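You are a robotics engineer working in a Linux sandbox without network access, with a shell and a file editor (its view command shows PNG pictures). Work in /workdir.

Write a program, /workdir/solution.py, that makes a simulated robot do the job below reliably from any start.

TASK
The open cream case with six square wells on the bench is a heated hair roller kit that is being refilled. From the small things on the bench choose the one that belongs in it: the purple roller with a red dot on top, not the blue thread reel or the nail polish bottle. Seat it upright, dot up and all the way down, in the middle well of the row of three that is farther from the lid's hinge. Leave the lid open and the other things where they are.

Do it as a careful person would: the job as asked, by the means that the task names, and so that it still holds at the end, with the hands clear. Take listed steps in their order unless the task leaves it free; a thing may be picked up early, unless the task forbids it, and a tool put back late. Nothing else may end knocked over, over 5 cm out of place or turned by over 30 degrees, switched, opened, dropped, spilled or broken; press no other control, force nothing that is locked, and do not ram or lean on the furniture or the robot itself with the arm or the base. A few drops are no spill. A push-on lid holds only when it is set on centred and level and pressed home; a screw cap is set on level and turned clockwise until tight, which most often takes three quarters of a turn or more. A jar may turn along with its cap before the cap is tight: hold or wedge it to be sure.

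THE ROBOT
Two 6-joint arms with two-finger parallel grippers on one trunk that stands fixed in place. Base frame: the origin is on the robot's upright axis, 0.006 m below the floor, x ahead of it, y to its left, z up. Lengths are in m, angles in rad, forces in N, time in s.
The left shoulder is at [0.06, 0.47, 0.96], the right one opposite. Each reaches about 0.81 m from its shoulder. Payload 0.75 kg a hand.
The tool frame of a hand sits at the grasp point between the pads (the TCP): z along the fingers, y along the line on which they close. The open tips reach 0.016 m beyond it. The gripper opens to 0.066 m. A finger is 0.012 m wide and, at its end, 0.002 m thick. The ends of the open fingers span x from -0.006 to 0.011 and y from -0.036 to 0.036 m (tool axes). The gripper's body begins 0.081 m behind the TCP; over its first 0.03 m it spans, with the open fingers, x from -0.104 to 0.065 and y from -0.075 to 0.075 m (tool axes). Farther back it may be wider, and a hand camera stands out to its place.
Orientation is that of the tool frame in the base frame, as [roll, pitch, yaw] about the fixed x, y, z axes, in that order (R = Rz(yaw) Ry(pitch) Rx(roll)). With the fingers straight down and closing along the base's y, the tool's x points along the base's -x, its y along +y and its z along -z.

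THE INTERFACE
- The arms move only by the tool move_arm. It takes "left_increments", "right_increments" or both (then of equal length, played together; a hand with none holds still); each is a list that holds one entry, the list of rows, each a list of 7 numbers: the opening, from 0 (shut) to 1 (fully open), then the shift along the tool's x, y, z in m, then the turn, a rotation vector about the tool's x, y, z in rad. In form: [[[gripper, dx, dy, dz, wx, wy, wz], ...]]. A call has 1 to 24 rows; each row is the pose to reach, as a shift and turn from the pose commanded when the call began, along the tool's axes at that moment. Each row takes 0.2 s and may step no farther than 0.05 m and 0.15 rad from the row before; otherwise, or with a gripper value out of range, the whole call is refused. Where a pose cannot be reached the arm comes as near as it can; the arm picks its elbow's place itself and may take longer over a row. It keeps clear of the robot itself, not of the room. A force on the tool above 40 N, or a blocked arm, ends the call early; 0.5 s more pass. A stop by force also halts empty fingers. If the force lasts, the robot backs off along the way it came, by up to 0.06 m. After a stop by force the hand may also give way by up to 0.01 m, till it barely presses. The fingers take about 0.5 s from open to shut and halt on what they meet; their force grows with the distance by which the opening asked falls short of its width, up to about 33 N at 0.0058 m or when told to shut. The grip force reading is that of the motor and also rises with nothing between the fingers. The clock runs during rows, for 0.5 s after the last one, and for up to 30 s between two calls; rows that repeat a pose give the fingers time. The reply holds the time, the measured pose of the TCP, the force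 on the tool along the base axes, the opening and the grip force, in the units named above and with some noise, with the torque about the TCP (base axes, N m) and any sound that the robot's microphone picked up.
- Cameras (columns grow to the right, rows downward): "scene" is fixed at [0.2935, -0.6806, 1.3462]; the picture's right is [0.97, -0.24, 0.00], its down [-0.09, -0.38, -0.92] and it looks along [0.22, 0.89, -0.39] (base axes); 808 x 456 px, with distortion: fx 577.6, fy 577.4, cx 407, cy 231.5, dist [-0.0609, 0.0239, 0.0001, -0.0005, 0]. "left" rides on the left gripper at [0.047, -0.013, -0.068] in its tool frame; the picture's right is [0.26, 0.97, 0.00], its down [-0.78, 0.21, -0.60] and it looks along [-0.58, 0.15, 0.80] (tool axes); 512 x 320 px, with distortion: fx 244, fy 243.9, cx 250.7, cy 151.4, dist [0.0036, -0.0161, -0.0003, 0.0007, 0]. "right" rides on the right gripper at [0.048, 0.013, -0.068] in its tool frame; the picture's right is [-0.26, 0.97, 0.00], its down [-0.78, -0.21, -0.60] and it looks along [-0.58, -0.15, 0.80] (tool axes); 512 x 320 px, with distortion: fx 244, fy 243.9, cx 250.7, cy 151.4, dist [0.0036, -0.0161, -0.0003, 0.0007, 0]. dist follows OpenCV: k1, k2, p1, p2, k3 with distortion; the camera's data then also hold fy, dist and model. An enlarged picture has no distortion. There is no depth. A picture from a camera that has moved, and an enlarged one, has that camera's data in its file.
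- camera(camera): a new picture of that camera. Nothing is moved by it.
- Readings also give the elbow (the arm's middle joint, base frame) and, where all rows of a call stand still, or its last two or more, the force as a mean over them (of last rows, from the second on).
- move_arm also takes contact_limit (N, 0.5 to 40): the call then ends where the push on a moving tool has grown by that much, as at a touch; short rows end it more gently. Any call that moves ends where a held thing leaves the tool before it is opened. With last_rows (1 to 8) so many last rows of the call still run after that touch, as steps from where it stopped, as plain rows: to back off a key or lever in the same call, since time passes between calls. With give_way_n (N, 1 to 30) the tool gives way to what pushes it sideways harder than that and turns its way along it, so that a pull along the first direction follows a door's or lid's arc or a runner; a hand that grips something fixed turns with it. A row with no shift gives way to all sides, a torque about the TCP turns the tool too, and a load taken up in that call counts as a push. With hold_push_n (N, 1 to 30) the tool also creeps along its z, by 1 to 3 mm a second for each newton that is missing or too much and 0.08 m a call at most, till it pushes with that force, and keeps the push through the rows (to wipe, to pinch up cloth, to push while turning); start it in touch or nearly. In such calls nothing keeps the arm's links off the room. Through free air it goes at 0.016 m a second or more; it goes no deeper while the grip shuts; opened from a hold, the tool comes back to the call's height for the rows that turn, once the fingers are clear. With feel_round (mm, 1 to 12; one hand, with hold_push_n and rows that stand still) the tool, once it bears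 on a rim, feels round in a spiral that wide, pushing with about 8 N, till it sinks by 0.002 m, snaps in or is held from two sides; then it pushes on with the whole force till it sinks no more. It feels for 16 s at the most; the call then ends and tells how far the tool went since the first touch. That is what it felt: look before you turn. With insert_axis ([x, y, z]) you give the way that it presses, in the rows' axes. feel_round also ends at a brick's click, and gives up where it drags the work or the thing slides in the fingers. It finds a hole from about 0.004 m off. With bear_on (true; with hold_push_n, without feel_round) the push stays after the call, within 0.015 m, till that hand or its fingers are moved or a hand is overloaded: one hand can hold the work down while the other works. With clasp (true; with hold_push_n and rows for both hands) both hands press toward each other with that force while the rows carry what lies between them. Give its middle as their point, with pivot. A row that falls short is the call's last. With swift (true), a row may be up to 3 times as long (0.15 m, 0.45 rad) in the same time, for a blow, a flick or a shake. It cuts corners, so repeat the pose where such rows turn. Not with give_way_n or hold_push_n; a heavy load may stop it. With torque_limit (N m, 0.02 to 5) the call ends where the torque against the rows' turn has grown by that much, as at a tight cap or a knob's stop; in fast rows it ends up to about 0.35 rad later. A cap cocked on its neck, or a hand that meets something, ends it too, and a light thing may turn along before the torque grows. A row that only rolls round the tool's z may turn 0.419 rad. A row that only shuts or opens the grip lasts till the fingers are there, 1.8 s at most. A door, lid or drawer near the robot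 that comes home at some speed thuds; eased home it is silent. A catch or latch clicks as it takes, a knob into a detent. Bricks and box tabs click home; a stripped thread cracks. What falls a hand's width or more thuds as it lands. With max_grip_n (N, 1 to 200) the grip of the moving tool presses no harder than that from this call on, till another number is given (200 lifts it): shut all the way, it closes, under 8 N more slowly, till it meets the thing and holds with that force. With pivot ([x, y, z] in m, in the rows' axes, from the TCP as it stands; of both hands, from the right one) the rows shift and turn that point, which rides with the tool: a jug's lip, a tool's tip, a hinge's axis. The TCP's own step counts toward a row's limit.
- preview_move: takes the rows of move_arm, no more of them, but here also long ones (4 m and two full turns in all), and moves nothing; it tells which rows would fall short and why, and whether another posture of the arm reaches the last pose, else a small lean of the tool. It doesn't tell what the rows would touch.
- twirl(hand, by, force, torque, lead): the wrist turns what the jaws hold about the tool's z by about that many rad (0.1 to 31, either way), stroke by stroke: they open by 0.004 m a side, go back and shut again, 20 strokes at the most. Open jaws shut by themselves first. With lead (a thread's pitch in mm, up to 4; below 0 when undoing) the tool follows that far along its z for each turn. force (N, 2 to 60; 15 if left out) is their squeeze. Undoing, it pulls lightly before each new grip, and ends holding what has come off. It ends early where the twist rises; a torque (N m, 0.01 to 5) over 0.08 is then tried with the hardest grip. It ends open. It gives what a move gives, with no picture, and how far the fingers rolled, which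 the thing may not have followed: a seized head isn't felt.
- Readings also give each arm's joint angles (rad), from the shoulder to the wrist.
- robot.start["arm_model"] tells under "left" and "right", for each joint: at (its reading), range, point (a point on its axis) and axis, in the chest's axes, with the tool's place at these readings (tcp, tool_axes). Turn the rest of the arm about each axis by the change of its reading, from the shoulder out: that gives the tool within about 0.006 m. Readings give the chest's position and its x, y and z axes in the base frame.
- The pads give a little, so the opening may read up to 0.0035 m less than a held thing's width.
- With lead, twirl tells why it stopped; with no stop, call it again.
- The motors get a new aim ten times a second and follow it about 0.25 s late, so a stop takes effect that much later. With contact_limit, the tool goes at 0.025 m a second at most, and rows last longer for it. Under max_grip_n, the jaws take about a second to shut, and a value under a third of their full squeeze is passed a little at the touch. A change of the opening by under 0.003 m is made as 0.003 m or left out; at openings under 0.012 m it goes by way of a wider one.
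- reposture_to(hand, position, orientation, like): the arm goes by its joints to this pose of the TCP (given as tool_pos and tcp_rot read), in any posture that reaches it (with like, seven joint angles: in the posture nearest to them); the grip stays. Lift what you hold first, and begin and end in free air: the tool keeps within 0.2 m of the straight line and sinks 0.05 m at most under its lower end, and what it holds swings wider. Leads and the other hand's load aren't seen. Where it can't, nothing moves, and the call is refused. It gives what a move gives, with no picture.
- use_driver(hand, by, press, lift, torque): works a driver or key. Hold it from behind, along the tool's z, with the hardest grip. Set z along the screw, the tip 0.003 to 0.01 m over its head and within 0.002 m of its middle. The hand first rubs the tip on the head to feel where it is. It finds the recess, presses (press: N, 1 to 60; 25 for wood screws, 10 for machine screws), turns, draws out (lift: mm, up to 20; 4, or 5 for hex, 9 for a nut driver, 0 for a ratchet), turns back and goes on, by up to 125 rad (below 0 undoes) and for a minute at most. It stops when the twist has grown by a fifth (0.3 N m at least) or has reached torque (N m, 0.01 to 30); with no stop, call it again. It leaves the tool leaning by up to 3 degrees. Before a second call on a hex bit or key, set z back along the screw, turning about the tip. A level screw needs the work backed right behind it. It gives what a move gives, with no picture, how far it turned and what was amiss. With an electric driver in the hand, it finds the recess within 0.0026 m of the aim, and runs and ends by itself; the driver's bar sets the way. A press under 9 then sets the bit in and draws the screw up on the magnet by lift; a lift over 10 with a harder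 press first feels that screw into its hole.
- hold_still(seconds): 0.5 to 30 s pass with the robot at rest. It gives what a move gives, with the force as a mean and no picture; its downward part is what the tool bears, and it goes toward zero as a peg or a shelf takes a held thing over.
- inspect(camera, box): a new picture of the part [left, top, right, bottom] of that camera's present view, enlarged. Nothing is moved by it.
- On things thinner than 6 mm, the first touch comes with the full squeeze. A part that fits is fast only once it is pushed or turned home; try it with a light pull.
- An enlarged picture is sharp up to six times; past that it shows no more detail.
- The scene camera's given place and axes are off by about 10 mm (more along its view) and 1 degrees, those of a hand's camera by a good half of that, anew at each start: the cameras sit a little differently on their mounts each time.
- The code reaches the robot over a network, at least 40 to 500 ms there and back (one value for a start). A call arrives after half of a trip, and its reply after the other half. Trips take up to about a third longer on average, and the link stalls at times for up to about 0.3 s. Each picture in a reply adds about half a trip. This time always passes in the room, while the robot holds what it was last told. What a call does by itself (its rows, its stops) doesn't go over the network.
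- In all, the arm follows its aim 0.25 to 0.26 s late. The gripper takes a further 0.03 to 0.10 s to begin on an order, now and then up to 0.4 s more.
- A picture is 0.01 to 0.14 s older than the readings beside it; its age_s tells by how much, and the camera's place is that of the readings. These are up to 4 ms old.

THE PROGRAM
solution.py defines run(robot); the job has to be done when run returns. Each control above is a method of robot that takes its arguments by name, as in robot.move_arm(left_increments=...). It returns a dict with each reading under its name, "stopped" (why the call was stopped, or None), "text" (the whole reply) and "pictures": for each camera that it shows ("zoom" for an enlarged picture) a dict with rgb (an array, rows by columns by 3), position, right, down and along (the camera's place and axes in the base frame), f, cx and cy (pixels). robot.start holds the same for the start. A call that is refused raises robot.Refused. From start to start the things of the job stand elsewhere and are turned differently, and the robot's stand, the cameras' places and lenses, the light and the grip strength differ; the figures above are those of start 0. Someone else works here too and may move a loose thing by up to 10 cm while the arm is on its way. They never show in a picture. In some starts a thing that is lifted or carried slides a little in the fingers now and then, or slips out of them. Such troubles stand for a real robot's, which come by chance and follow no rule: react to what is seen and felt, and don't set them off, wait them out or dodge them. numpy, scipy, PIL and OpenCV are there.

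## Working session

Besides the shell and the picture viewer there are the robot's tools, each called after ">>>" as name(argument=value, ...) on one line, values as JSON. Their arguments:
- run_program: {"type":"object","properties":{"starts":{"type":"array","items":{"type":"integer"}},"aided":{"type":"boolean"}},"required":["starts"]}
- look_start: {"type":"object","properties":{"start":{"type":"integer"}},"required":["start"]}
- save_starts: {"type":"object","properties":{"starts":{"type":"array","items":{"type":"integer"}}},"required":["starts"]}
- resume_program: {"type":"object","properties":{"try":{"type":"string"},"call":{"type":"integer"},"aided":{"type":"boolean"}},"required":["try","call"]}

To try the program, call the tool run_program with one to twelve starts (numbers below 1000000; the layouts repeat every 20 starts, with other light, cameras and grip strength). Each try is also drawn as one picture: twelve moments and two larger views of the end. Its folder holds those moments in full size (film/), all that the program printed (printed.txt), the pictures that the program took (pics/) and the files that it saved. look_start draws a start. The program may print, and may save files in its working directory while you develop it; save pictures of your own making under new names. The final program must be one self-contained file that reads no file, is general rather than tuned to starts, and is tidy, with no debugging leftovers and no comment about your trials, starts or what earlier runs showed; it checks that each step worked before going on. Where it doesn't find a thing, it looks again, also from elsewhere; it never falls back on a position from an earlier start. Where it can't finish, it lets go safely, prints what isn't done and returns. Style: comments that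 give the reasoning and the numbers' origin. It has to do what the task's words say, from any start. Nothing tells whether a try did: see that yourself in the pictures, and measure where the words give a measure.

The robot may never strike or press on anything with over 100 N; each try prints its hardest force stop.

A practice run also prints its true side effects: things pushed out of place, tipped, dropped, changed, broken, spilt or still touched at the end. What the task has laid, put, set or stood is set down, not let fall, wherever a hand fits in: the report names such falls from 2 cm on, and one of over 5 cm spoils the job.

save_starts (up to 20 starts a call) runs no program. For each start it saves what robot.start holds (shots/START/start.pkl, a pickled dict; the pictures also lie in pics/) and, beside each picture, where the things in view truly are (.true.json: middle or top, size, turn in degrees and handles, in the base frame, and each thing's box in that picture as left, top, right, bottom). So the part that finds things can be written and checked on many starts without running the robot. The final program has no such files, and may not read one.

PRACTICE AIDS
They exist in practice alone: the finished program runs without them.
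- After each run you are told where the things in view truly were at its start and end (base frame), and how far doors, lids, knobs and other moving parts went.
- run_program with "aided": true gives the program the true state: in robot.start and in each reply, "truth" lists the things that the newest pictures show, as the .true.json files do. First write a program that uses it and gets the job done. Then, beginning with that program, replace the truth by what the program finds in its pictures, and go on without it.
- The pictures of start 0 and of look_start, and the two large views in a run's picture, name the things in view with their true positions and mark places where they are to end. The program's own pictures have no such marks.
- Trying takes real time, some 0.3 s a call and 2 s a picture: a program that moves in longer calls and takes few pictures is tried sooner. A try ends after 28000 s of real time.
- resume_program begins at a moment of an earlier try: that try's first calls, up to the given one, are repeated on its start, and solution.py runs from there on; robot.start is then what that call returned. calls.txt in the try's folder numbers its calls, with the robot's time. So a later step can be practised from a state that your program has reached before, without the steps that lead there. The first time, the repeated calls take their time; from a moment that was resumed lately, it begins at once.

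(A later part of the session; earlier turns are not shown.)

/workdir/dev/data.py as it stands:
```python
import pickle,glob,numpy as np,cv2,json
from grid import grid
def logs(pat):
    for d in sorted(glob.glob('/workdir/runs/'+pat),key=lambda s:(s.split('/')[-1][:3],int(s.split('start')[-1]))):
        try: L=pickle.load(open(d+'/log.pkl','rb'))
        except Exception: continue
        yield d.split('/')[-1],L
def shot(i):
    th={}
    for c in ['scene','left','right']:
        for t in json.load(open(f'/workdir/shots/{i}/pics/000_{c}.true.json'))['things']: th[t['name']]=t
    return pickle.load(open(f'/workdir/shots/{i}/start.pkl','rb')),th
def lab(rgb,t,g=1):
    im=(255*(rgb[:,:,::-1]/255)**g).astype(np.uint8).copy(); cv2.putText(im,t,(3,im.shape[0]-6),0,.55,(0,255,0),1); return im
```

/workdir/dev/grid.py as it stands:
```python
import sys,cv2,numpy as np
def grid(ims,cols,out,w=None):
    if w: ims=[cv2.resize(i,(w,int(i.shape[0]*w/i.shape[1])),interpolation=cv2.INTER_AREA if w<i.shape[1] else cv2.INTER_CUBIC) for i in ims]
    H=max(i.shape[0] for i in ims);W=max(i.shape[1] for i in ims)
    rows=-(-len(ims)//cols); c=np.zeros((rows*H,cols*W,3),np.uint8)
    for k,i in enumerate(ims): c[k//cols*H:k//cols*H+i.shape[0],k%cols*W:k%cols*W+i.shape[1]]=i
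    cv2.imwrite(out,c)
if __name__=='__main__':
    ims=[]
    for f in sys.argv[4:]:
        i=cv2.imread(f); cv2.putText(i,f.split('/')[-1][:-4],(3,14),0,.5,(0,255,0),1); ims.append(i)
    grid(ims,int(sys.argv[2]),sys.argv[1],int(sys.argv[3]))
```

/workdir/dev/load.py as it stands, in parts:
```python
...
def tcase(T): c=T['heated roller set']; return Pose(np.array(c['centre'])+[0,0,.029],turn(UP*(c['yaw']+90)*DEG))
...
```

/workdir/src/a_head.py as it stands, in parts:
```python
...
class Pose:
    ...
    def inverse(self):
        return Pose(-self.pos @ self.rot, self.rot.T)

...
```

```bash
cd /workdir && cat src/b1_view.py src/b2_fingers.py src/b3_case.py src/b4_roller.py
```

```text
# ---------------------------------------------------------------- pictures

def blur(image, sigma):
    return cv2.GaussianBlur(image, (0, 0), sigma)


def sample(image, pixels):
    """The image's values at an array of (column, row) positions; zero outside it."""
    grid = pixels.reshape(-1, pixels.shape[-2], 2).astype(np.float32)
    values = cv2.remap(image, np.clip(grid, -9, 9999), None, cv2.INTER_LINEAR)
    return values.reshape(pixels.shape[:-1] + image.shape[2:])


class View:
    """One picture with its lens, the camera's pose as given, and the pixels that may be used."""

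    def __init__(self, picture):
        self.rgb = np.asarray(picture["rgb"], np.float32)
        self.pose = Pose(np.array(picture["position"], float),
                         turn(rotvec_of(np.array([picture[axis] for axis in ("right", "down", "along")]).T)))
        self.f = np.array([picture["f"], picture.get("fy", picture["f"])])
        self.centre = np.array([picture["cx"], picture["cy"]])
        self.dist = np.array(picture.get("dist", np.zeros(5)), float)
        # In logarithms a contrast is the same in light and shade; the 12 calms the grain in the dark.
        self.log = np.log(blur(self.rgb, 0.8) + 12)
        self.clear = np.zeros(self.rgb.shape[:2], np.float32)
        self.clear[2:-2, 2:-2] = 1

    def project(self, points):
        """Pixels of points in the camera's frame."""
        xy = points[..., :2] / np.maximum(points[..., 2:], 1e-3)
        x, y = xy[..., 0], xy[..., 1]
        r2 = np.minimum(x * x + y * y, 2.0)     # the lens model only holds within the picture
        k1, k2, p1, p2, k3 = self.dist
        radial = 1 + r2 * (k1 + r2 * (k2 + r2 * k3))
        return np.stack([x * radial + 2 * p1 * x * y + p2 * (r2 + 2 * x * x),
                         y * radial + 2 * p2 * x * y + p1 * (r2 + 2 * y * y)], -1) * self.f + self.centre

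    def ray(self, pixel):
        """The direction of a pixel in the camera's frame."""
        xy = (np.asarray(pixel) - self.centre) / self.f
        for _ in range(4):
            xy = xy + (pixel - self.project(np.r_[xy, 1])) / self.f
        return unit(np.r_[xy, 1])

    def covered_by(self, pose, solids):
        """Mask of the pixels that a thing's convex parts cover."""
        mask = np.zeros(self.clear.shape, np.uint8)
        for points in solids:
            pixels = np.clip(self.project(pose(points)), -9999, 9999).round().astype(np.int32)
            cv2.fillConvexPoly(mask, cv2.convexHull(pixels), 1)
        return mask

    def hide(self, pose, solids):
        """Leave a thing, with a margin for blur, out of what is looked for from now on."""
        margin = cv2.getStructuringElement(cv2.MORPH_ELLIPSE, (9, 9))
        self.clear = self.clear * (1 - cv2.dilate(self.covered_by(pose, solids), margin))

    def edge_pixels(self, points, outward):
        """Pixels of edge points, and unit steps across the edges there."""
        pixels = self.project(points)
        # The edge runs square to the line of sight and to its outward direction.
        along = unit(self.project(points + 1e-4 * unit(np.cross(points, outward))) - pixels)
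        return pixels, np.stack([along[..., 1], -along[..., 0]], -1)


def edge_points(start, end, count, outward, eye):
    """Points spread over a straight edge, each with the way across it as seen from `eye`."""
    start, end = np.array(start, float), np.array(end, float)
    points = start + (np.arange(count)[:, None] + 0.5) / count * (end - start)
    across = unit(np.cross(end - start, start - eye))
    return np.hstack([points, np.tile(across * np.sign(across @ outward), (count, 1))])


@dataclass
class Fit:
    pose: Pose      # in the camera's frame
    share: float    # of the outline in view that lies on edges in the picture
    seen: float     # share of the outline that is in view

    def merit(self):
        return self.share * self.seen ** 0.3


def fit_outline(view, shape, pose, slack, reaches, expected=None):
    """Pull a shape's outline onto the edges in a picture.

    Each round looks for the strongest edge within `reach` pixels across the outline and
    moves the shape by robust least squares. `slack` (shift, turn) is how far the pose
    may well be from the `expected` one; it settles what the picture leaves open.
    """
    expected = expected or pose
    stiffness = np.diag(np.repeat(1 / np.square(slack), 3))
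    for reach in reaches:
        outline = shape.outline(pose.inverse().pos)
        points = pose(outline[:, :3])
        pixels, across = view.edge_pixels(points, outline[:, 3:6] @ pose.rot.T)
        steps = np.arange(-reach - 1, reach + 1.1, 0.5)
        lines = pixels + steps[:, None, None] * across
        usable = (sample(shape.clear, lines) > 0.99).T
        strength = shape.strength(lines - across, lines + across, outline).T * usable
        peak = 2 + np.argmax((strength * np.exp(-0.5 * (steps / (0.7 * reach)) ** 2))[:, 2:-2], axis=1)
        before, best, after = (strength[np.arange(len(peak)), peak + k] for k in (-2, 0, 2))
        bend = np.maximum(2 * best - before - after, 1e-6)
        miss = steps[peak] + np.clip(0.5 * (after - before) / bend, -1, 1)
        weight = np.clip(best - 0.5, 0, 1) * (best >= 0.95 * np.maximum(before, after))

        middle = pose(shape.MIDDLE)
        pull = np.c_[across, -np.sum(across * points[:, :2], axis=1) / points[:, 2]] * view.f[0] / points[:, 2:]
        jacobian = np.hstack([pull, np.cross(points - middle, pull)])
        strayed = np.r_[middle - expected(shape.MIDDLE), rotvec_of(pose.rot @ expected.rot.T)]
        change = np.zeros(6)
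        for spread in np.linspace(reach, 0.25 * reach + 0.4, 5):
            trust = weight / (1 + ((miss - jacobian @ change) / spread) ** 2) ** 2
            # Neighbouring edge points err together, so each counts as good to 2 pixels only.
            weighted = jacobian.T * trust / 4
            change = np.linalg.solve(weighted @ jacobian + stiffness, weighted @ miss - stiffness @ strayed)
        rot = turn(change[3:]) @ pose.rot
        pose = Pose(middle + change[:3] - rot @ shape.MIDDLE, rot)
    in_view = usable[:, len(steps) // 2]
    on_edge = weight * (np.abs(miss - jacobian @ change) < 0.5 * reach + 0.5)
    return Fit(pose, on_edge[in_view].sum() / max(in_view.sum(), 1), in_view.mean())


def best_shifts(view, shape, pose, span, step, count):
    """Of all shifts of a pose on a grid, the few distinct ones whose outline meets most edges."""
    ticks = np.arange(-span, span + step / 2, step)
    shifts = np.stack(np.meshgrid(ticks, ticks, ticks), -1).reshape(-1, 3)
    shifts = shifts[np.linalg.norm(shifts, axis=1) <= 1.1 * span].astype(np.float32)
    outline = shape.outline(pose.inverse().pos)[::2]
    points = pose(outline[:, :3])
    _, across = view.edge_pixels(points, outline[:, 3:6] @ pose.rot.T)
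    # An edge may lie half a grid step off, so the two probes stand that far to each side.
    probe = across * np.maximum(0.6 * step * view.f[0] / points[:, 2:], 1)
    pixels = view.project(points.astype(np.float32) + shifts[:, None])
    usable = np.minimum(sample(shape.clear, pixels - probe), sample(shape.clear, pixels + probe)) > 0.99
    strength = shape.strength(pixels - probe, pixels + probe, outline)
    score = np.where(usable, strength / (strength + 3), 0.25).mean(axis=1)
    poses = []
    for _ in range(count):
        shift = shifts[np.argmax(score)]
        score[np.linalg.norm(shifts - shift, axis=1) < 2.5 * step] = -1
        poses.append(pose.shifted(shift))
    return poses


class Fingers:
    """The black fingers as their own hand's camera sees them, in the tool frame."""

    MIDDLE = np.array([0.0, 0.0, 0.016])
    # A finger's outline, with y counted from its pad: knuckle and tip on the camera's side,
    # then tip and knuckle on the far side.
    CORNERS = np.array([[0.0193, 0.0169, -0.0250], [0.0106, 0.0004, 0.0160],
                        [0.0007, 0.0000, 0.0151], [-0.0128, 0.0034, -0.0250]])

    def __init__(self, view, opening):
        self.corners = self.CORNERS + [0, opening / 2, 0]
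        self.clear = view.clear
        self.grey = blur(view.rgb.mean(axis=2), 0.8)

    def outline(self, eye):
        edges = []
        for sign in (1, -1):
            a, b, c, d = self.corners * [1, sign, 1]
            edges += [edge_points(b, b + 0.7 * (a - b), 24, (0, sign, 1), eye),
                      edge_points(b, c, 10, (0, 0, 1), eye),
                      edge_points(c, c + 0.9 * (d - c), 24, (-1, -sign, 0), eye)]
        return np.vstack(edges)

    def strength(self, inside, outside, outline):
        """Edges count from dark to light, and the more the blacker the dark side is."""
        dark = sample(self.grey, inside)
        deep = sample(self.grey, inside + 3 * unit(inside - outside))
        return np.maximum(sample(self.grey, outside) - dark, 0) / (3 + (deep / 12) ** 2)

    def solids(self):
        """Convex parts that hold each finger, out to its thick base."""
        a, b, c, d = self.corners
        base = [(x, y, z) for x in (-0.027, 0.027) for y in (d[1], a[1] + 0.002) for z in (-0.033, -0.05)]
        blade = np.array([a, b, c, d, (a[0], d[1], a[2]), (d[0], a[1], d[2]), (b[0], c[1], b[2])])
        return [part * [1, sign, 1] for part in (blade, np.vstack([base, blade[[0, 3, 4, 5]]])) for sign in (1, -1)]


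def find_tool(view, tool, opening):
    """Fit of the tool in a hand camera's frame. The camera may sit 25 mm off its given place."""
    fingers = Fingers(view, opening)
    fits = [fit_outline(view, fingers, start, (0.02, 1 * DEG), (10, 6, 4, 2, 2))
            for start in best_shifts(view, fingers, tool, 0.027, 0.003, 2)]
    return max(fits, key=lambda fit: fit.share)


class Case:
    """The edges of the cream case that stand out in a picture, in the case frame."""

    MIDDLE = np.zeros(3)

    def __init__(self, view):
        self.log, self.clear = view.log, view.clear

    @staticmethod
    def outline(eye):
        """The last column tells the kind of edge: 0 outer contour, 1 the rim's inner edge, 2 strip."""
        def edge(kind, middle, half, outward, rounding=0.0):
            points = edge_points(middle - half, middle + half, int(np.linalg.norm(half) / 0.003), outward, eye)
            points[:, :3] += rounding * points[:, 3:]
            return np.c_[points, np.full(len(points), kind)]

        edges = []
        for axis in (0, 1):
            length = np.eye(3)[1 - axis] * (CASE_HALF[1 - axis] - RIM_WIDTH)
            for out in (np.eye(3)[axis], -np.eye(3)[axis]):
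                wall, inner = CASE_HALF[axis] * out, (CASE_HALF[axis] - RIM_WIDTH) * out
                if (eye - wall) @ out > 0:      # a wall that is seen ends at its foot, the others at the rim
                    foot = wall - CASE_HEIGHT * UP + FOOT_ROUNDING * (UP - out)
                    edges.append(edge(0, foot, length, out - UP, FOOT_ROUNDING))
                else:
                    edges.append(edge(0, wall - RIM_ROUNDING * (out + UP), length, out + UP, RIM_ROUNDING))
                if (eye - inner) @ out > 0:
                    edges.append(edge(1, inner + RIM_ROUNDING * (out - UP), length, UP - out, RIM_ROUNDING))
                else:                           # light turns to shade just below the rounding
                    edges.append(edge(1, inner - 0.004 * UP, length, -out))
                for strip in ((0,), (-STRIP_Y, STRIP_Y))[axis]:
                    edges.append(edge(2, (strip + STRIP_HALF) * out, length, out))
        return np.vstack(edges)

    def strength(self, inside, outside, outline):
        """Cream is bluer than wood and the rim lighter than the wells; the strips are bluer still, dark or glinting."""
        red, green, blue = np.moveaxis(sample(self.log, inside) - sample(self.log, outside), -1, 0)
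        kinds = [1.5 * blue - 0.7 * red, green,
                 np.minimum(np.abs(red) - 0.3 * red, 0.05 + 5 * (blue - red)) + 1.5 * (blue - red)]
        return np.maximum(np.choose(outline[:, 6].astype(int), kinds), 0) / 0.06

    def lid_shade(self, view, pose):
        """How dark the picture is where the smoky lid would stand."""
        pixels = view.project(pose([(CASE_HALF[0], y, z) for y in np.linspace(-0.08, 0.08, 9)
                                    for z in (0.02, 0.035, 0.05)]))
        return -np.average(sample(self.log, pixels).mean(axis=1), weights=sample(self.clear, pixels) + 1e-6)


def fit_case(view, expected, slack):
    """Fit of the case near the pose expected in the camera's frame; `slack` as in fit_outline."""
    def likelihood(fit):
        return fit.merit() - 0.01 * np.sum(np.square(np.divide(fit.pose.gap(expected), slack)))

    def best_of(poses):
        return max((fit_outline(view, case, pose, slack, (10, 8, 6, 4, 3, 2, 2), expected) for pose in poses),
                   key=likelihood)

    case = Case(view)
    starts = [expected] + best_shifts(view, case, expected, 2 * slack[0], slack[0] / 4, 4)
    fit = best_of(starts + [starts[1].turned(sign * slack[1] * axis) for axis in np.eye(3) for sign in (1, -1)])
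    for _ in range(2):      # a strip's one edge may have been taken for its other
        fit = best_of(fit.pose @ STILL.shifted(2 * STRIP_HALF * np.array([x, y, 0]))
                      for x, y in product((0, 1, -1), repeat=2))
    return fit


def search_case(view):
    """Fit of the case anywhere in a picture.

    The picture is laid flat at each likely height and matched with the pattern of the
    light rim and the dark strips in each direction; the best matches are then fitted.
    """
    def detail(image):
        return blur(image, 0.8) - blur(image, 3)

    cell = 0.004
    offsets = np.stack(np.meshgrid(*[np.arange(-125, 126) * cell] * 2, 0), -1)[:, :, 0]
    patterns = {}
    for yaw in np.arange(0, 180, 6) * DEG:
        x, y, _ = np.moveaxis(np.abs(offsets[90:-90, 90:-90] @ turn(yaw * UP)), -1, 0)
        inset = np.minimum(CASE_HALF[0] - x, CASE_HALF[1] - y)
        shade = (inset > RIM_WIDTH) * (1 + (np.minimum(x, np.abs(y - STRIP_Y)) < 1.5 * cell))
        patterns[yaw] = detail(np.dstack([-shade, inset > 0]).astype(np.float32))
    red, _, blue = np.moveaxis(view.log, -1, 0)
    matches = []
    for drop in np.geomspace(0.14, 0.45, 20):
        places = view.pose.pos - drop * UP + offsets
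        pixels = view.project(view.pose.inverse()(places))
        usable = cv2.erode(sample(view.clear, pixels), np.ones((7, 7)))
        flat = [np.tanh(detail(sample(image, pixels)) / 0.06) * usable for image in (red, blue - red)]
        for yaw, pattern in patterns.items():
            scores = sum(cv2.filter2D(flat[k], -1, pattern[..., k]) for k in (0, 1))
            _, score, _, (column, row) = cv2.minMaxLoc(scores)
            matches.append((score, view.pose.inverse() @ Pose(places[row, column], turn(yaw * UP))))
    matches.sort(key=lambda match: -match[0])

    def best_of(poses):
        return max((fit_outline(view, case, pose, (0.04, 6 * DEG), (8, 6, 5, 4, 3, 2, 2)) for pose in poses),
                   key=Fit.merit)

    case = Case(view)
    fit = best_of(pose for _, pose in matches[:20])
    for _ in range(2):      # a fit may have caught the wrong edges: try it tipped, nearer or farther, and one well on
        pose = fit.pose
        fit = best_of([pose] + [other for sign in (1, -1) for other in (
            *(pose.turned(sign * 6 * DEG * axis) for axis in np.eye(3)),
            *(pose.shifted(sign * share * pose.pos) for share in (0.06, 0.14)),
            *(pose.shifted(sign * by * pose.rot[:, axis]) for axis in (0, 1) for by in (0.015, 2 * STRIP_Y)))])
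    fit.pose = max((fit.pose, fit.pose.turned(np.pi * UP)),
                   key=lambda pose: case.lid_shade(view, pose))
    return fit


def circle(radius, z, count):
    angles = np.arange(count) * 2 * np.pi / count
    return np.c_[radius * np.cos(angles), radius * np.sin(angles), np.full(count, z)]


class Roller:
    """The purple roller's silhouette, in the roller frame."""

    MIDDLE = ROLLER_HEIGHT / 2 * UP
    # Radius, lower end and upper end of its three cylinders.
    PARTS = [(ROLLER_RADIUS, 0, FLANGE), (ROLLER_WAIST, FLANGE, ROLLER_HEIGHT - FLANGE),
             (ROLLER_RADIUS, ROLLER_HEIGHT - FLANGE, ROLLER_HEIGHT)]
    SOLIDS = [np.vstack([circle(radius, z, 24) for z in ends]) for radius, *ends in PARTS]

    def __init__(self, view):
        self.clear = view.clear
        self.green = blur(view.rgb[..., 1], 0.8)
        self.magenta = view.log @ np.float32([1, -2, 1])

    @classmethod
    def placed(cls, middle, axis):
        """The pose of a roller with this middle and this direction from foot to dot."""
        rot = turn(bearing(axis) * UP) @ turn([0.0, angle_between(UP, axis), 0.0])
        return Pose(middle - rot @ cls.MIDDLE, rot)

    @classmethod
    def lowest(cls, pose):
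        return pose(np.vstack(cls.SOLIDS))[:, 2].min()

    def outline(self, eye):
        """Of the flanges' circles and the parts' flanks, the points that have nothing behind or before them."""
        flank = np.arccos(min(ROLLER_WAIST / np.linalg.norm(eye[:2]), 1))
        edges = []
        for radius, low, high in self.PARTS:
            for angle in bearing(eye) + np.array([flank, -flank]):
                out = np.array([np.cos(angle), np.sin(angle), 0])
                edges.append(edge_points(radius * out + low * UP, radius * out + high * UP,
                                         round((high - low) / 0.002), out, eye))
        rims = np.vstack([circle(radius, z, 60) for radius, *ends in self.PARTS[::2] for z in ends])
        across = unit(np.cross(np.cross(UP, rims), rims - eye))
        edges = np.vstack(edges + [np.c_[rims, across], np.c_[rims, -across]])
        rays = edges[:, :3] + 2e-4 * edges[:, 3:] - eye
        nearest = -rays[:, :2] @ eye[:2] / np.sum(rays[:, :2] ** 2, axis=1)
        free = np.ones(len(edges), bool)
        for radius, *ends in self.PARTS:
            first, last = np.sort((np.array(ends)[:, None] - eye[2]) / (rays[:, 2] + 1e-12), axis=0)
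            free &= np.linalg.norm(eye[:2] + np.clip(nearest, first, last)[:, None] * rays[:, :2], axis=1) > radius
        return edges[free]

    def strength(self, inside, outside, outline):
        """Edges count from dark to light, where only the dark side is magenta."""
        deeper = 2 * unit(inside - outside)
        within, beyond = sample(self.magenta, inside + deeper), sample(self.magenta, outside - deeper)
        purple = np.clip(np.minimum(within, 0.25 - beyond) / 0.15, 0, 1)
        return purple * np.maximum(sample(self.green, outside) - sample(self.green, inside), 0) / 5


def fit_roller(view, expected, slack, span=0.0):
    """Fit of the roller near the pose expected in the camera's frame, searching `span` around it."""
    roller = Roller(view)
    # The ribs make the flanks wavy by nearly a millimetre, so the reach stays above that.
    pixels_per_mm = view.f[0] / 1000 / max(expected(roller.MIDDLE)[2], 0.05)
    reaches = np.maximum(np.array([12, 9, 6, 4, 3, 2, 1.5, 1.5]) * pixels_per_mm, 2).round()
    starts = [expected] + (best_shifts(view, roller, expected, span, span / 6, 2) if span else [])
    fits = [fit_outline(view, roller, start, slack, reaches) for start in starts]
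    for fit in fits:    # a good outline must be filled with purple as well
        inside = view.covered_by(fit.pose, roller.SOLIDS) * view.clear > 0
        fit.share *= np.sum(roller.magenta[inside] > 0) / max(inside.sum(), 1)
    return max(fits, key=Fit.merit)


def dot_sense(view, pose):
    """How well the picture bears out the roller's sense: 1 yes, -1 reversed, 0 if no end shows well."""
    eye = pose.inverse().pos
    top = eye[2] > ROLLER_HEIGHT / 2
    dot, ring = (view.project(pose(circle(radius, top * ROLLER_HEIGHT, 12)))
                 for radius in (DOT_RADIUS / 3, 2.3 * DOT_RADIUS))
    if abs(unit(eye - Roller.MIDDLE)[2]) < 0.45 or sample(view.clear, dot).min() < 0.99:
        return 0
    red_dot, red_ring = (np.median(sample(view.log[..., 0], pixels)) for pixels in (dot, ring))
    return 1 if (red_dot > red_ring + 0.2) == top else -1     # the dot has nearly twice the face's red


def search_roller(view, middle):
    """Fit of a roller, standing or lying, seen roughly toward a point over the bench; None if there is none."""
    to_camera = view.pose.pos - middle
    on_case = middle + (CASE_HEIGHT - WELL_DEPTH / 2) / to_camera[2] * to_camera
    fits = [fit_roller(view, view.pose.inverse() @ Roller.placed(place, axis), (0.05, 20 * DEG), 0.03)
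            for place in (middle, on_case) for axis in (UP, *circle(1, 0, 12)[:6])]
    fit = max(fits, key=Fit.merit)
    return fit if fit.share > 0.55 and fit.seen > 0.7 else None


def spot_things(view, case):
    """The small things in a picture, by colour and size: name -> (place on the bench, wholly in view)."""
    red, green, blue = np.moveaxis(blur(view.log, 1), -1, 0)
    red, blue = red - green, blue - green
    # Wood, cream and the fingers all have red + blue below zero, whatever the light.
    tints = {"roller": (blue > 0.05) & (red > 0.1) & (red < 0.62),
             "reel": (blue > 0.1) & (blue > red + 0.1),
             "bottle": (blue > -0.05) & (red > 0.62)}
    coloured = ((red + blue > 0.25) | tints["reel"]) & (view.clear > 0)
    _, labels, stats, centres = cv2.connectedComponentsWithStats(coloured.astype(np.uint8))
    fringe = cv2.erode(view.clear, np.ones((7, 7))) == 0
    bench = case.pos[2] - CASE_HEIGHT
    sightings = []
    for k in np.flatnonzero(stats[:, cv2.CC_STAT_AREA] >= 12)[1:]:
        ray = view.ray(centres[k])
        way = view.pose.rot @ ray
        distance = (bench + 0.022 - view.pose.pos[2]) / min(way[2], -1e-3)
        patch = labels == k
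        pixel_area = (1000 * distance / view.f[0]) ** 2 * ray[2] ** 3
        total = pixel_area * patch.sum()
        area = {name: pixel_area * tint[patch].sum() for name, tint in tints.items()}
        # In square millimetres the roller shows 1400 to 3000, the reel's thread and the polish under 800.
        if area["roller"] < 600 and area["reel"] > max(35, 0.2 * total):
            name = "reel"
        else:
            name = "roller" if area["roller"] > min(250, 0.5 * total) else "bottle"
        # What shows of a thing lies before or behind its axis.
        place = view.pose.pos + distance * way - 0.022 * UP + {
            "roller": -0.011, "reel": 0.015, "bottle": 0.007}[name] * unit(way * [1, 1, 0])
        if area[name] < 35 or total > (9000 if name == "roller" else 1000) or np.linalg.norm(place - case.pos) > 0.55:
            continue
        # Things on the bench have warm, light colours round them; those in the room behind it mostly not.
        around = (cv2.dilate(patch.astype(np.uint8), np.ones((19, 19))) > patch) & (view.clear > 0)
        warm, light = np.median((red - blue)[around]), np.median(green[around]) - np.median(green[patch])
        if name == "roller" or (warm > 0.2 and light > 0.3):
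            sightings.append((area[name], name, place, not fringe[patch].any()))
    return {name: (place, whole) for _, name, place, whole in sorted(sightings, key=lambda seen: seen[0])}
```

```bash
cd /workdir && ls; ls dev; cat dev/drop.py dev/trace.py dev/plantest.py dev/load.py; ls shots | head -30; ls runs 2>/dev/null
```

```text
build.sh
dev
pics
runs
shots
solution.py
src
start0
a.png
aided_main.py
b.png
c.png
cams.pkl
col.py
crop.py
data.py
drop.py
exp_fric.py
fing.py
fric.py
grid.py
hand.py
kin.py
left.png
load.py
m0.png
m1.png
meas.py
mont.py
mont2.py
o1.txt
o2.txt
ov.py
plantest.py
right.png
show.py
sight.pkl
t10.py
t11.py
t12.py
t13.py
t14.py
t15.py
t16.py
t17.py
t18.py
t2.py
t3.py
t4.py
t5.py
t6.py
t7.py
t8.py
t9.py
tc.txt
tcase.py
tr.py
trace.py

# ---- dev harness: lets the roller go on purpose, to practise recovery
_carry=Job.carry; _DONE=[]
def _drop(self,hold,end,least_lift):
    arm=self.arm
    if _DONE: return _carry(self,hold,end,least_lift)
    rng=np.random.default_rng(int(abs(arm.pose.pos[0])*1e6)%1000)
    if least_lift<.025 and rng.uniform()<.3: return _carry(self,hold,end,least_lift)
    _DONE.append(1)
    pts=np.vstack([hand_points(arm.side,.042),*map(hold,Roller.SOLIDS)]); rt=carry_route(self.layout,pts,arm.pose,end,least_lift)
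    k=rng.integers(1,len(rt)); arm.move(*rt[:k+1])
    if Roller.lowest(arm.pose@hold)<self.layout.bench+.045:
        for _ in range(200):
            a=rng.uniform(0,7); g=Pose(arm.pose.pos,turn(np.r_[np.cos(a),np.sin(a),0]*42*DEG)@arm.pose.rot)
            if arm.stretch(g)<.58 and self.layout.clearance(g(pts))>.012: arm.move(g); break
    arm.grip(.066); arm.robot.hold_still(seconds=1)
    raise Trouble('dropped on purpose at %d/%d'%(k,len(rt)))
Job.carry=_drop

# ---- development tracing (not part of the final program)
import pickle as _pk, time as _tm, traceback as _tb
_LOG=[]; _TXT=[]; _JOB=[]
np.set_printoptions(linewidth=200,suppress=True,precision=1)
def _say(*a): _TXT.append(' '.join(' '.join(map(str,a)).split()))
def _wrap(owner,name,after):
    f=owner[name] if isinstance(owner,dict) else getattr(owner,name)
    def g(*a,**k):
        _D.append(name)
        try: r=f(*a,**k)
        except Trouble as e: _say('!',name,e); raise
        finally: _D.pop()
        after(r,*a,**k); return r
    if isinstance(owner,dict): owner[name]=g
    else: setattr(owner,name,g)
_D=[]
def _P(p): return (p.pos,p.rot)
def _vo(v,arm,pic):
    _LOG.append(dict(tag='/'.join(_D),cam=arm.side,pic=pic,pose=_P(v.pose),mount=_P(arm.mount.pose),opening=arm.opening,fits=[])); v.n=len(_LOG)-1
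def _ft(kind):
    def h(f,v,*a):
        if _D and (_D[-1].startswith('search') or _D[-1]=='held_roller'): _LAST.append(f); return
        if f is None: _say('#%d'%v.n,kind,'None'); return
        _LOG[v.n]['fits'].append((kind,_P(f.pose),f.share)); w=v.pose@f.pose; x=''
        if kind=='case' and _LOG[v.n]['fits'][0][0]=='roller': r=f.pose.inverse()@Pose(*_LOG[v.n]['fits'][0][1]); x='OFF %s %s'%((r.pos-WELL)*1000,r.z[:2]/DEG)
        _say('#%d'%v.n,_D[-1:],kind,'%.2f %.2f'%(f.share,f.seen),w.pos*1000,w.z[:2]/DEG,x)
    return h
def _mv(r,arm,*g,**k): _say(' move',arm.side[0],(g[-1].pos*1000).astype(int),'t%d'%(angle_between(-UP,g[-1].z)/DEG),'s%d'%(arm.stretch(g[-1])*1000),'err',(arm.pose.pos-g[-1].pos)*1000)
_wrap(Arm,'view_of',_vo); _wrap(Arm,'move',_mv)
_wrap(Arm,'calibrate',lambda r,a,p:_say('CAL',a.side,a.shift.pos*1000,rotvec_of(a.twist.rot)/DEG,'mount %.2f'%a.mount.share))
_wrap(Arm,'grip',lambda r,a,o:_say('GRIP',a.side,o,a.opening))
for _n in('search_case','fit_case','search_roller','fit_roller'): _wrap(globals(),_n,_ft(_n.split('_')[1]))
_wrap(globals(),'spot_things',lambda r,v,c:_say('#%s'%getattr(v,'n','scene'),'spot',*['%s%s%s'%(n,(p[:2]*1000).astype(int),'' if w else '?') for n,(p,w) in r.items()]))
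for _n in('pick','seat','set_down','carry','seated','see_roller','survey_case','ready'): _wrap(Job,_n,lambda *a,**k:None)
_wrap(Job,'choose_transfer',lambda r,j,*a:_say('PLAN',r[0].arm.side,'seats' if r[0].seats else 'bench','%.1f+%.1f'%(r[0].take.cost,r[0].put.cost),'t%d'%(angle_between(-UP,r[0].take.pose.z)/DEG),r[0].take.opening,(r[0].put.pose.pos*1000).astype(int),{n:(p[:2]*1000).astype(int).tolist() for n,p in j.layout.others.items()}))
_LAST=[]
def _hr(r,j,v,h): _ft('roller')(max(_LAST[-4:],key=Fit.merit),v)
_wrap(Job,'held_roller',_hr)
_run=run
def run(robot):
    try: _run(robot)
    finally:
        _pk.dump(_LOG,open('log.pkl','wb')); open('trace.txt','w').write('\n'.join(_TXT)+'\n')
from load import *
import types
def setup(i):
    s,th=shot(i); r=types.SimpleNamespace(start=s); L,R=Arm(r,'left'),Arm(r,'right')
    lay=Layout(tcase(th),{'reel':np.array(th['thread reel']['centre']),'bottle':np.array(th['nail polish bottle']['centre'])})
    return L,R,lay,np.array(th['hair roller']['centre'])-[0,0,.032]
def fg(g,a,lay): return 'sw%d t%d h%d o%d s%d c%.1f'%(round(((bearing(g.pose.rot[:,1])-np.pi/2-a.heading_to(g.pose.pos))/DEG+180)%360-180),round(angle_between(-UP,g.pose.z)/DEG),round(1000*(g.pose(PAD)[2]-lay.bench)),g.opening*1000,a.stretch(g.pose)*1000,g.cost)
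def ft(p,lay): return 'None' if p is None else '%s %s [%s] -> %s [%s]'%(p.arm.side[0],'SEAT' if p.seats else '',fg(p.take,p.arm,lay),(lay.case.inverse()(p.put.pose(PAD))[:2]*1000).astype(int),fg(p.put,p.arm,lay))
if __name__=='__main__':
  for i in range(20):
    L,R,lay,foot=setup(i); t=time.time(); sp=free_spots(L,lay,foot); t1=time.time()
    P=[plan_transfer(a,L,lay,upright(foot),sp) for a in(L,R)]; p=min(filter(None,P),key=lambda p:p.cost); t2=time.time()
    rt=carry_route(lay,np.vstack([hand_points(p.arm.side,.042),p.take.pose.inverse()(foot+np.vstack(Roller.SOLIDS))]),p.take.pose,p.put.pose,.031 if p.seats else .02)
    print(i,ft(p,lay),[q and round(float(q.cost),1) for q in P],'lift',*[int((r.pos-p.take.pose.pos)[2]*100) for r in rt],'%.1f %.1f %.1fs'%(t1-t,t2-t1,time.time()-t2))
import glob,sys,time
exec(''.join(open(f).read() for f in sorted(glob.glob('/workdir/src/*.py'))))
from data import *
np.set_printoptions(linewidth=200,suppress=True,precision=1)
def draw(im,view,shape,pose,col=(0,255,0)):
    o=shape.outline(pose.inverse().pos)
    for u in view.project(pose(o[:,:3])):
        if np.abs(u).max()<3000: cv2.circle(im,tuple((u*16).round().astype(int)),10,col,-1,cv2.LINE_AA,4)
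    return im
def start_tool(s,h): return Pose(np.array(s[h+'_tool_pos']),Rotation.from_euler('xyz',s[h+'_tcp_rot']).as_matrix())
_C={}
def cam_of(i,h):
    import os
    if not _C and os.path.exists('cams.pkl'): _C.update(pickle.load(open('cams.pkl','rb')))
    if (i,h) not in _C:
        s,_=shot(i); v=View(s['pictures'][h]); p=find_tool(v,v.pose.inverse()@start_tool(s,h),.066).pose; _C[i,h]=(p.pos,p.rot); pickle.dump(_C,open('cams.pkl','wb'))
    return Pose(*_C[i,h])
def hview(i,h,pic,tool,opening):
    v=View(pic); t=cam_of(i,h); v.pose=tool@t.inverse(); v.tool=tool
    v.hide(t,Fingers(v,opening).solids())
    return v
def eview(n,e): return hview(int(n.split('start')[1]),e['cam'],e['pic'],Pose(*e['tool']),e['opening'])
def tcase(T): c=T['heated roller set']; return Pose(np.array(c['centre'])+[0,0,.029],turn(UP*(c['yaw']+90)*DEG))
def perr(p,t): return np.r_[(p.pos-t.pos)*1000,rotvec_of(p.rot@t.rot.T)/DEG]
def lev(p,tool): R=turn_onto(p.z,UP); return Pose(tool.pos+R@(p.pos-tool.pos),R@p.rot)
def lview(e):
    v=View(e['pic']); v.pose=Pose(*e['pose']); v.hide(Pose(*e['mount']),Fingers(v,e['opening']).solids()); return v
def lget(n): return pickle.load(open(glob.glob(f'/workdir/runs/{n}/log.pkl')[0],'rb'))
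0
1
10
11
12
13
14
15
16
17
18
19
2
3
4
5
6
7
8
9
002_start0
003_start9
004_start0
004_start13
005_start0
005_start1
005_start12
005_start14
005_start15
005_start19
005_start2
005_start3
005_start5
005_start6
005_start8
005_start9
006_start2
006_start6
007_start0
007_start20
007_start21
007_start23
007_start24
007_start25
007_start27
007_start28
007_start29
007_start30
007_start31
007_start35
008_start25
008_start30
008_start31
009_start24
009_start25
009_start29
009_start30
009_start31
009_start37
010_start1
010_start13
010_start2
010_start3
010_start30
010_start8
```

View /workdir/start0/pics/000_scene.png

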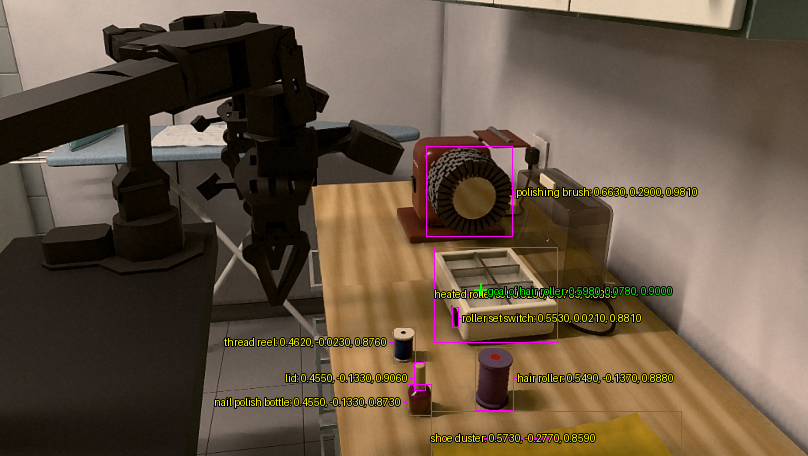

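```bash
cd /workdir/dev && cat data.py t13.py && python - <<'E'
from load import *
for i in range(20):
    s,th=shot(i); c=tcase(th).inverse()
    print(i,{n[:14]:(c(np.array(t.get('centre',t.get('top'))))*1000).astype(int).tolist() for n,t in th.items() if t.get('centre',t.get('top')) is not None and 'heated' not in n})
E
```

```text
import pickle,glob,numpy as np,cv2,json
from grid import grid
def logs(pat):
    for d in sorted(glob.glob('/workdir/runs/'+pat),key=lambda s:(s.split('/')[-1][:3],int(s.split('start')[-1]))):
        try: L=pickle.load(open(d+'/log.pkl','rb'))
        except Exception: continue
        yield d.split('/')[-1],L
def shot(i):
    th={}
    for c in ['scene','left','right']:
        for t in json.load(open(f'/workdir/shots/{i}/pics/000_{c}.true.json'))['things']: th[t['name']]=t
    return pickle.load(open(f'/workdir/shots/{i}/start.pkl','rb')),th
def lab(rgb,t,g=1):
    im=(255*(rgb[:,:,::-1]/255)**g).astype(np.uint8).copy(); cv2.putText(im,t,(3,im.shape[0]-6),0,.55,(0,255,0),1); return im
from plantest import *
rng=np.random.default_rng(int(sys.argv[1])); V=len(sys.argv)>3
def choose(L,R,lay,ro,trips):
    sp=free_spots(L,lay,ro(Roller.MIDDLE)); return min(filter(None,[plan_transfer(a,L,lay,ro,sp) for a in(L,R)]),key=lambda p:p.cost-4*trips*p.seats,default=None)
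for k in range(int(sys.argv[2])):
    i=rng.integers(20); L,R,lay,foot=setup(i); t=time.time()
    while 1:
        a=rng.uniform(0,2*np.pi); ax=np.array([np.cos(a),np.sin(a),0]); u=rng.uniform()
        m=foot+u*(lay.case((-.13,-.04,-.058))-foot)+np.r_[rng.normal(size=2)*.025,.021]; ro=Roller.placed(m,ax)
        if min(lay.gaps(ro(np.vstack(Roller.SOLIDS+[circle(.02,z,12) for z in(.02,.032,.044)]))).values())>0: break
    out=['%d %s ax%d'%(i,(lay.case.inverse()(m)[:2]*1000).astype(int),(a/DEG+180)%360-180)]
    for trips in range(4):
        p=choose(L,R,lay,ro,trips)
        if p is None: out.append('NONE'); break
        if p.seats: out.append('seat%d'%p.cost); break
        ro=p.put.pose@p.take.pose.inverse()@ro; lean=angle_between(ro.z,UP)/DEG
        out.append(ft(p,lay) if V else '%s%d+%d lean%d'%(p.arm.side[0],p.take.cost,p.put.cost,round(lean)))
        if lean<20: ro=upright(np.r_[ro.pos[:2],lay.bench])
    print(*out,'%ds'%(time.time()-t),sep=' | ',flush=True)
0 {'hair roller': [-64, -218, -26], 'roller set fro': [-31, 0, -14], 'lid': [-158, -220, -8], 'nail polish bo': [-158, -220, -41], 'thread reel': [-159, -110, -38], 'roller set swi': [-71, -60, -33], 'shoe duster': [-31, -356, -55], 'polishing brus': [18, 215, 66]}
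1 {'hair roller': [-102, -209, -26], 'roller set fro': [-29, 0, -14], 'lid': [-157, -221, -7], 'nail polish bo': [-157, -221, -41], 'thread reel': [-158, -111, -38], 'roller set swi': [-72, -59, -32], 'polishing brus': [18, 215, 66], 'shoe duster': [-29, -356, -55], 'shoe polisher ': [-60, 340, 41], 'locker three d': [18, -15, 525], 'shoe polisher': [17, 285, 58]}
2 {'hair roller': [84, -241, -26], 'roller set fro': [-29, 0, -14], 'lid': [-161, -219, -8], 'nail polish bo': [-161, -219, -41], 'thread reel': [-160, -109, -38], 'shoe duster': [-33, -356, -55], 'roller set swi': [-72, -60, -32], 'polishing brus': [21, 214, 66], 'shoe polisher ': [-54, 340, 41], 'locker four do': [16, -276, 524], 'locker three d': [18, -16, 524]}
3 {'hair roller': [-100, -141, -26], 'roller set fro': [-31, 0, -14], 'thread reel': [-160, -109, -38], 'roller set swi': [-72, -59, -32], 'lid': [-160, -219, -7], 'polishing brus': [20, 215, 66], 'nail polish bo': [-160, -219, -41], 'shoe polisher ': [-56, 339, 41]}
4 {'hair roller': [-7, -222, -26], 'roller set fro': [-30, 0, -14], 'thread reel': [-159, -110, -38], 'roller set swi': [-71, -60, -32], 'lid': [-158, -220, -7], 'nail polish bo': [-158, -220, -41], 'polishing brus': [20, 215, 66]}
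5 {'hair roller': [42, -168, -26], 'roller set fro': [-31, 0, -14], 'lid': [-159, -219, -8], 'nail polish bo': [-159, -219, -41], 'thread reel': [-160, -109, -38], 'roller set swi': [-72, -59, -32], 'polishing brus': [19, 215, 66], 'shoe polisher ': [-57, 339, 41], 'shoe duster': [-32, -356, -55], 'shoe polisher': [19, 285, 58]}
6 {'hair roller': [-155, -171, -26], 'roller set fro': [-31, 0, -14], 'lid': [-158, -220, -7], 'polishing brus': [17, 215, 66], 'nail polish bo': [-158, -220, -41], 'roller set swi': [-72, -60, -32], 'thread reel': [-159, -111, -38], 'shoe polisher': [16, 285, 58], 'shoe duster': [-30, -356, -55], 'locker three d': [17, -15, 525]}
7 {'hair roller': [-77, -170, -26], 'roller set fro': [-30, 0, -14], 'lid': [-158, -220, -7], 'nail polish bo': [-158, -220, -41], 'thread reel': [-159, -110, -38], 'roller set swi': [-71, -60, -32], 'shoe duster': [-29, -356, -55], 'polishing brus': [18, 215, 66], 'shoe polisher ': [-59, 340, 41]}
8 {'hair roller': [-2, -239, -26], 'roller set fro': [-30, 0, -14], 'thread reel': [-160, -109, -38], 'roller set swi': [-72, -59, -32], 'lid': [-159, -219, -8], 'nail polish bo': [-159, -219, -41], 'polishing brus': [19, 215, 66], 'shoe polisher ': [-57, 340, 41]}
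9 {'hair roller': [-28, -162, -26], 'roller set fro': [-30, 0, -14], 'lid': [-159, -220, -8], 'nail polish bo': [-159, -220, -41], 'thread reel': [-159, -110, -38], 'roller set swi': [-72, -60, -32], 'polishing brus': [20, 215, 66], 'shoe polisher ': [-56, 340, 41], 'shoe duster': [-32, -357, -55], 'shoe polisher': [20, 285, 57]}
10 {'hair roller': [74, -189, -26], 'roller set fro': [-31, 0, -14], 'lid': [-158, -220, -8], 'thread reel': [-159, -110, -38], 'nail polish bo': [-158, -220, -41], 'roller set swi': [-72, -60, -32], 'polishing brus': [18, 215, 66], 'shoe polisher ': [-59, 340, 41], 'shoe duster': [-31, -357, -55], 'shoe polisher': [18, 285, 58]}
11 {'hair roller': [113, -161, -26], 'roller set fro': [-31, 0, -14], 'lid': [-160, -219, -8], 'thread reel': [-160, -109, -38], 'nail polish bo': [-160, -219, -41], 'roller set swi': [-73, -60, -32], 'polishing brus': [20, 215, 66], 'shoe duster': [-33, -356, -55], 'shoe polisher': [20, 285, 57]}
12 {'hair roller': [12, -203, -26], 'roller set fro': [-31, 0, -14], 'lid': [-159, -219, -8], 'thread reel': [-160, -109, -38], 'roller set swi': [-72, -59, -32], 'nail polish bo': [-159, -219, -41], 'polishing brus': [19, 215, 66], 'shoe duster': [-32, -356, -55], 'shoe polisher ': [-57, 339, 41], 'shoe polisher': [18, 285, 57]}
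13 {'hair roller': [5, -197, -26], 'roller set fro': [-30, 0, -14], 'thread reel': [-160, -108, -38], 'roller set swi': [-73, -58, -32], 'lid': [-161, -218, -8], 'nail polish bo': [-161, -218, -41], 'polishing brus': [21, 215, 66]}
14 {'hair roller': [-71, -146, -26], 'roller set fro': [-30, 0, -14], 'lid': [-158, -220, -8], 'nail polish bo': [-158, -220, -41], 'thread reel': [-159, -110, -38], 'roller set swi': [-71, -60, -32], 'shoe duster': [-31, -357, -55], 'polishing brus': [18, 215, 66], 'shoe polisher ': [-58, 339, 41]}
15 {'hair roller': [106, -156, -26], 'roller set fro': [-31, 0, -14], 'lid': [-159, -220, -8], 'nail polish bo': [-159, -220, -41], 'thread reel': [-159, -110, -38], 'polishing brus': [19, 214, 66], 'shoe duster': [-32, -357, -55], 'shoe polisher ': [-58, 339, 41], 'shoe polisher': [19, 285, 58]}
16 {'hair roller': [-100, -198, -26], 'roller set fro': [-30, 0, -14], 'thread reel': [-160, -109, -38], 'roller set swi': [-73, -59, -32], 'polishing brus': [21, 214, 66], 'lid': [-161, -219, -8], 'nail polish bo': [-161, -219, -41], 'shoe polisher': [21, 284, 58]}
17 {'hair roller': [-51, -153, -26], 'roller set fro': [-30, 0, -14], 'lid': [-159, -220, -8], 'nail polish bo': [-159, -220, -41], 'thread reel': [-159, -110, -38], 'roller set swi': [-72, -59, -33], 'polishing brus': [19, 216, 66], 'shoe duster': [-31, -356, -55], 'shoe polisher ': [-57, 340, 40], 'shoe polisher': [19, 285, 57]}
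18 {'hair roller': [-80, -156, -26], 'roller set fro': [-31, 0, -14], 'lid': [-159, -220, -8], 'nail polish bo': [-159, -220, -41], 'thread reel': [-159, -110, -38], 'roller set swi': [-72, -60, -33], 'shoe duster': [-31, -356, -55], 'polishing brus': [18, 215, 66], 'locker three d': [17, -15, 524]}
19 {'hair roller': [-85, -241, -26], 'roller set fro': [-31, 0, -14], 'thread reel': [-159, -109, -38], 'lid': [-160, -219, -8], 'roller set swi': [-73, -59, -32], 'nail polish bo': [-160, -219, -41], 'shoe duster': [-33, -356, -55], 'polishing brus': [19, 215, 66], 'locker four do': [17, -275, 525], 'shoe polisher ': [-58, 340, 41], 'locker three d': [17, -15, 525]}
```

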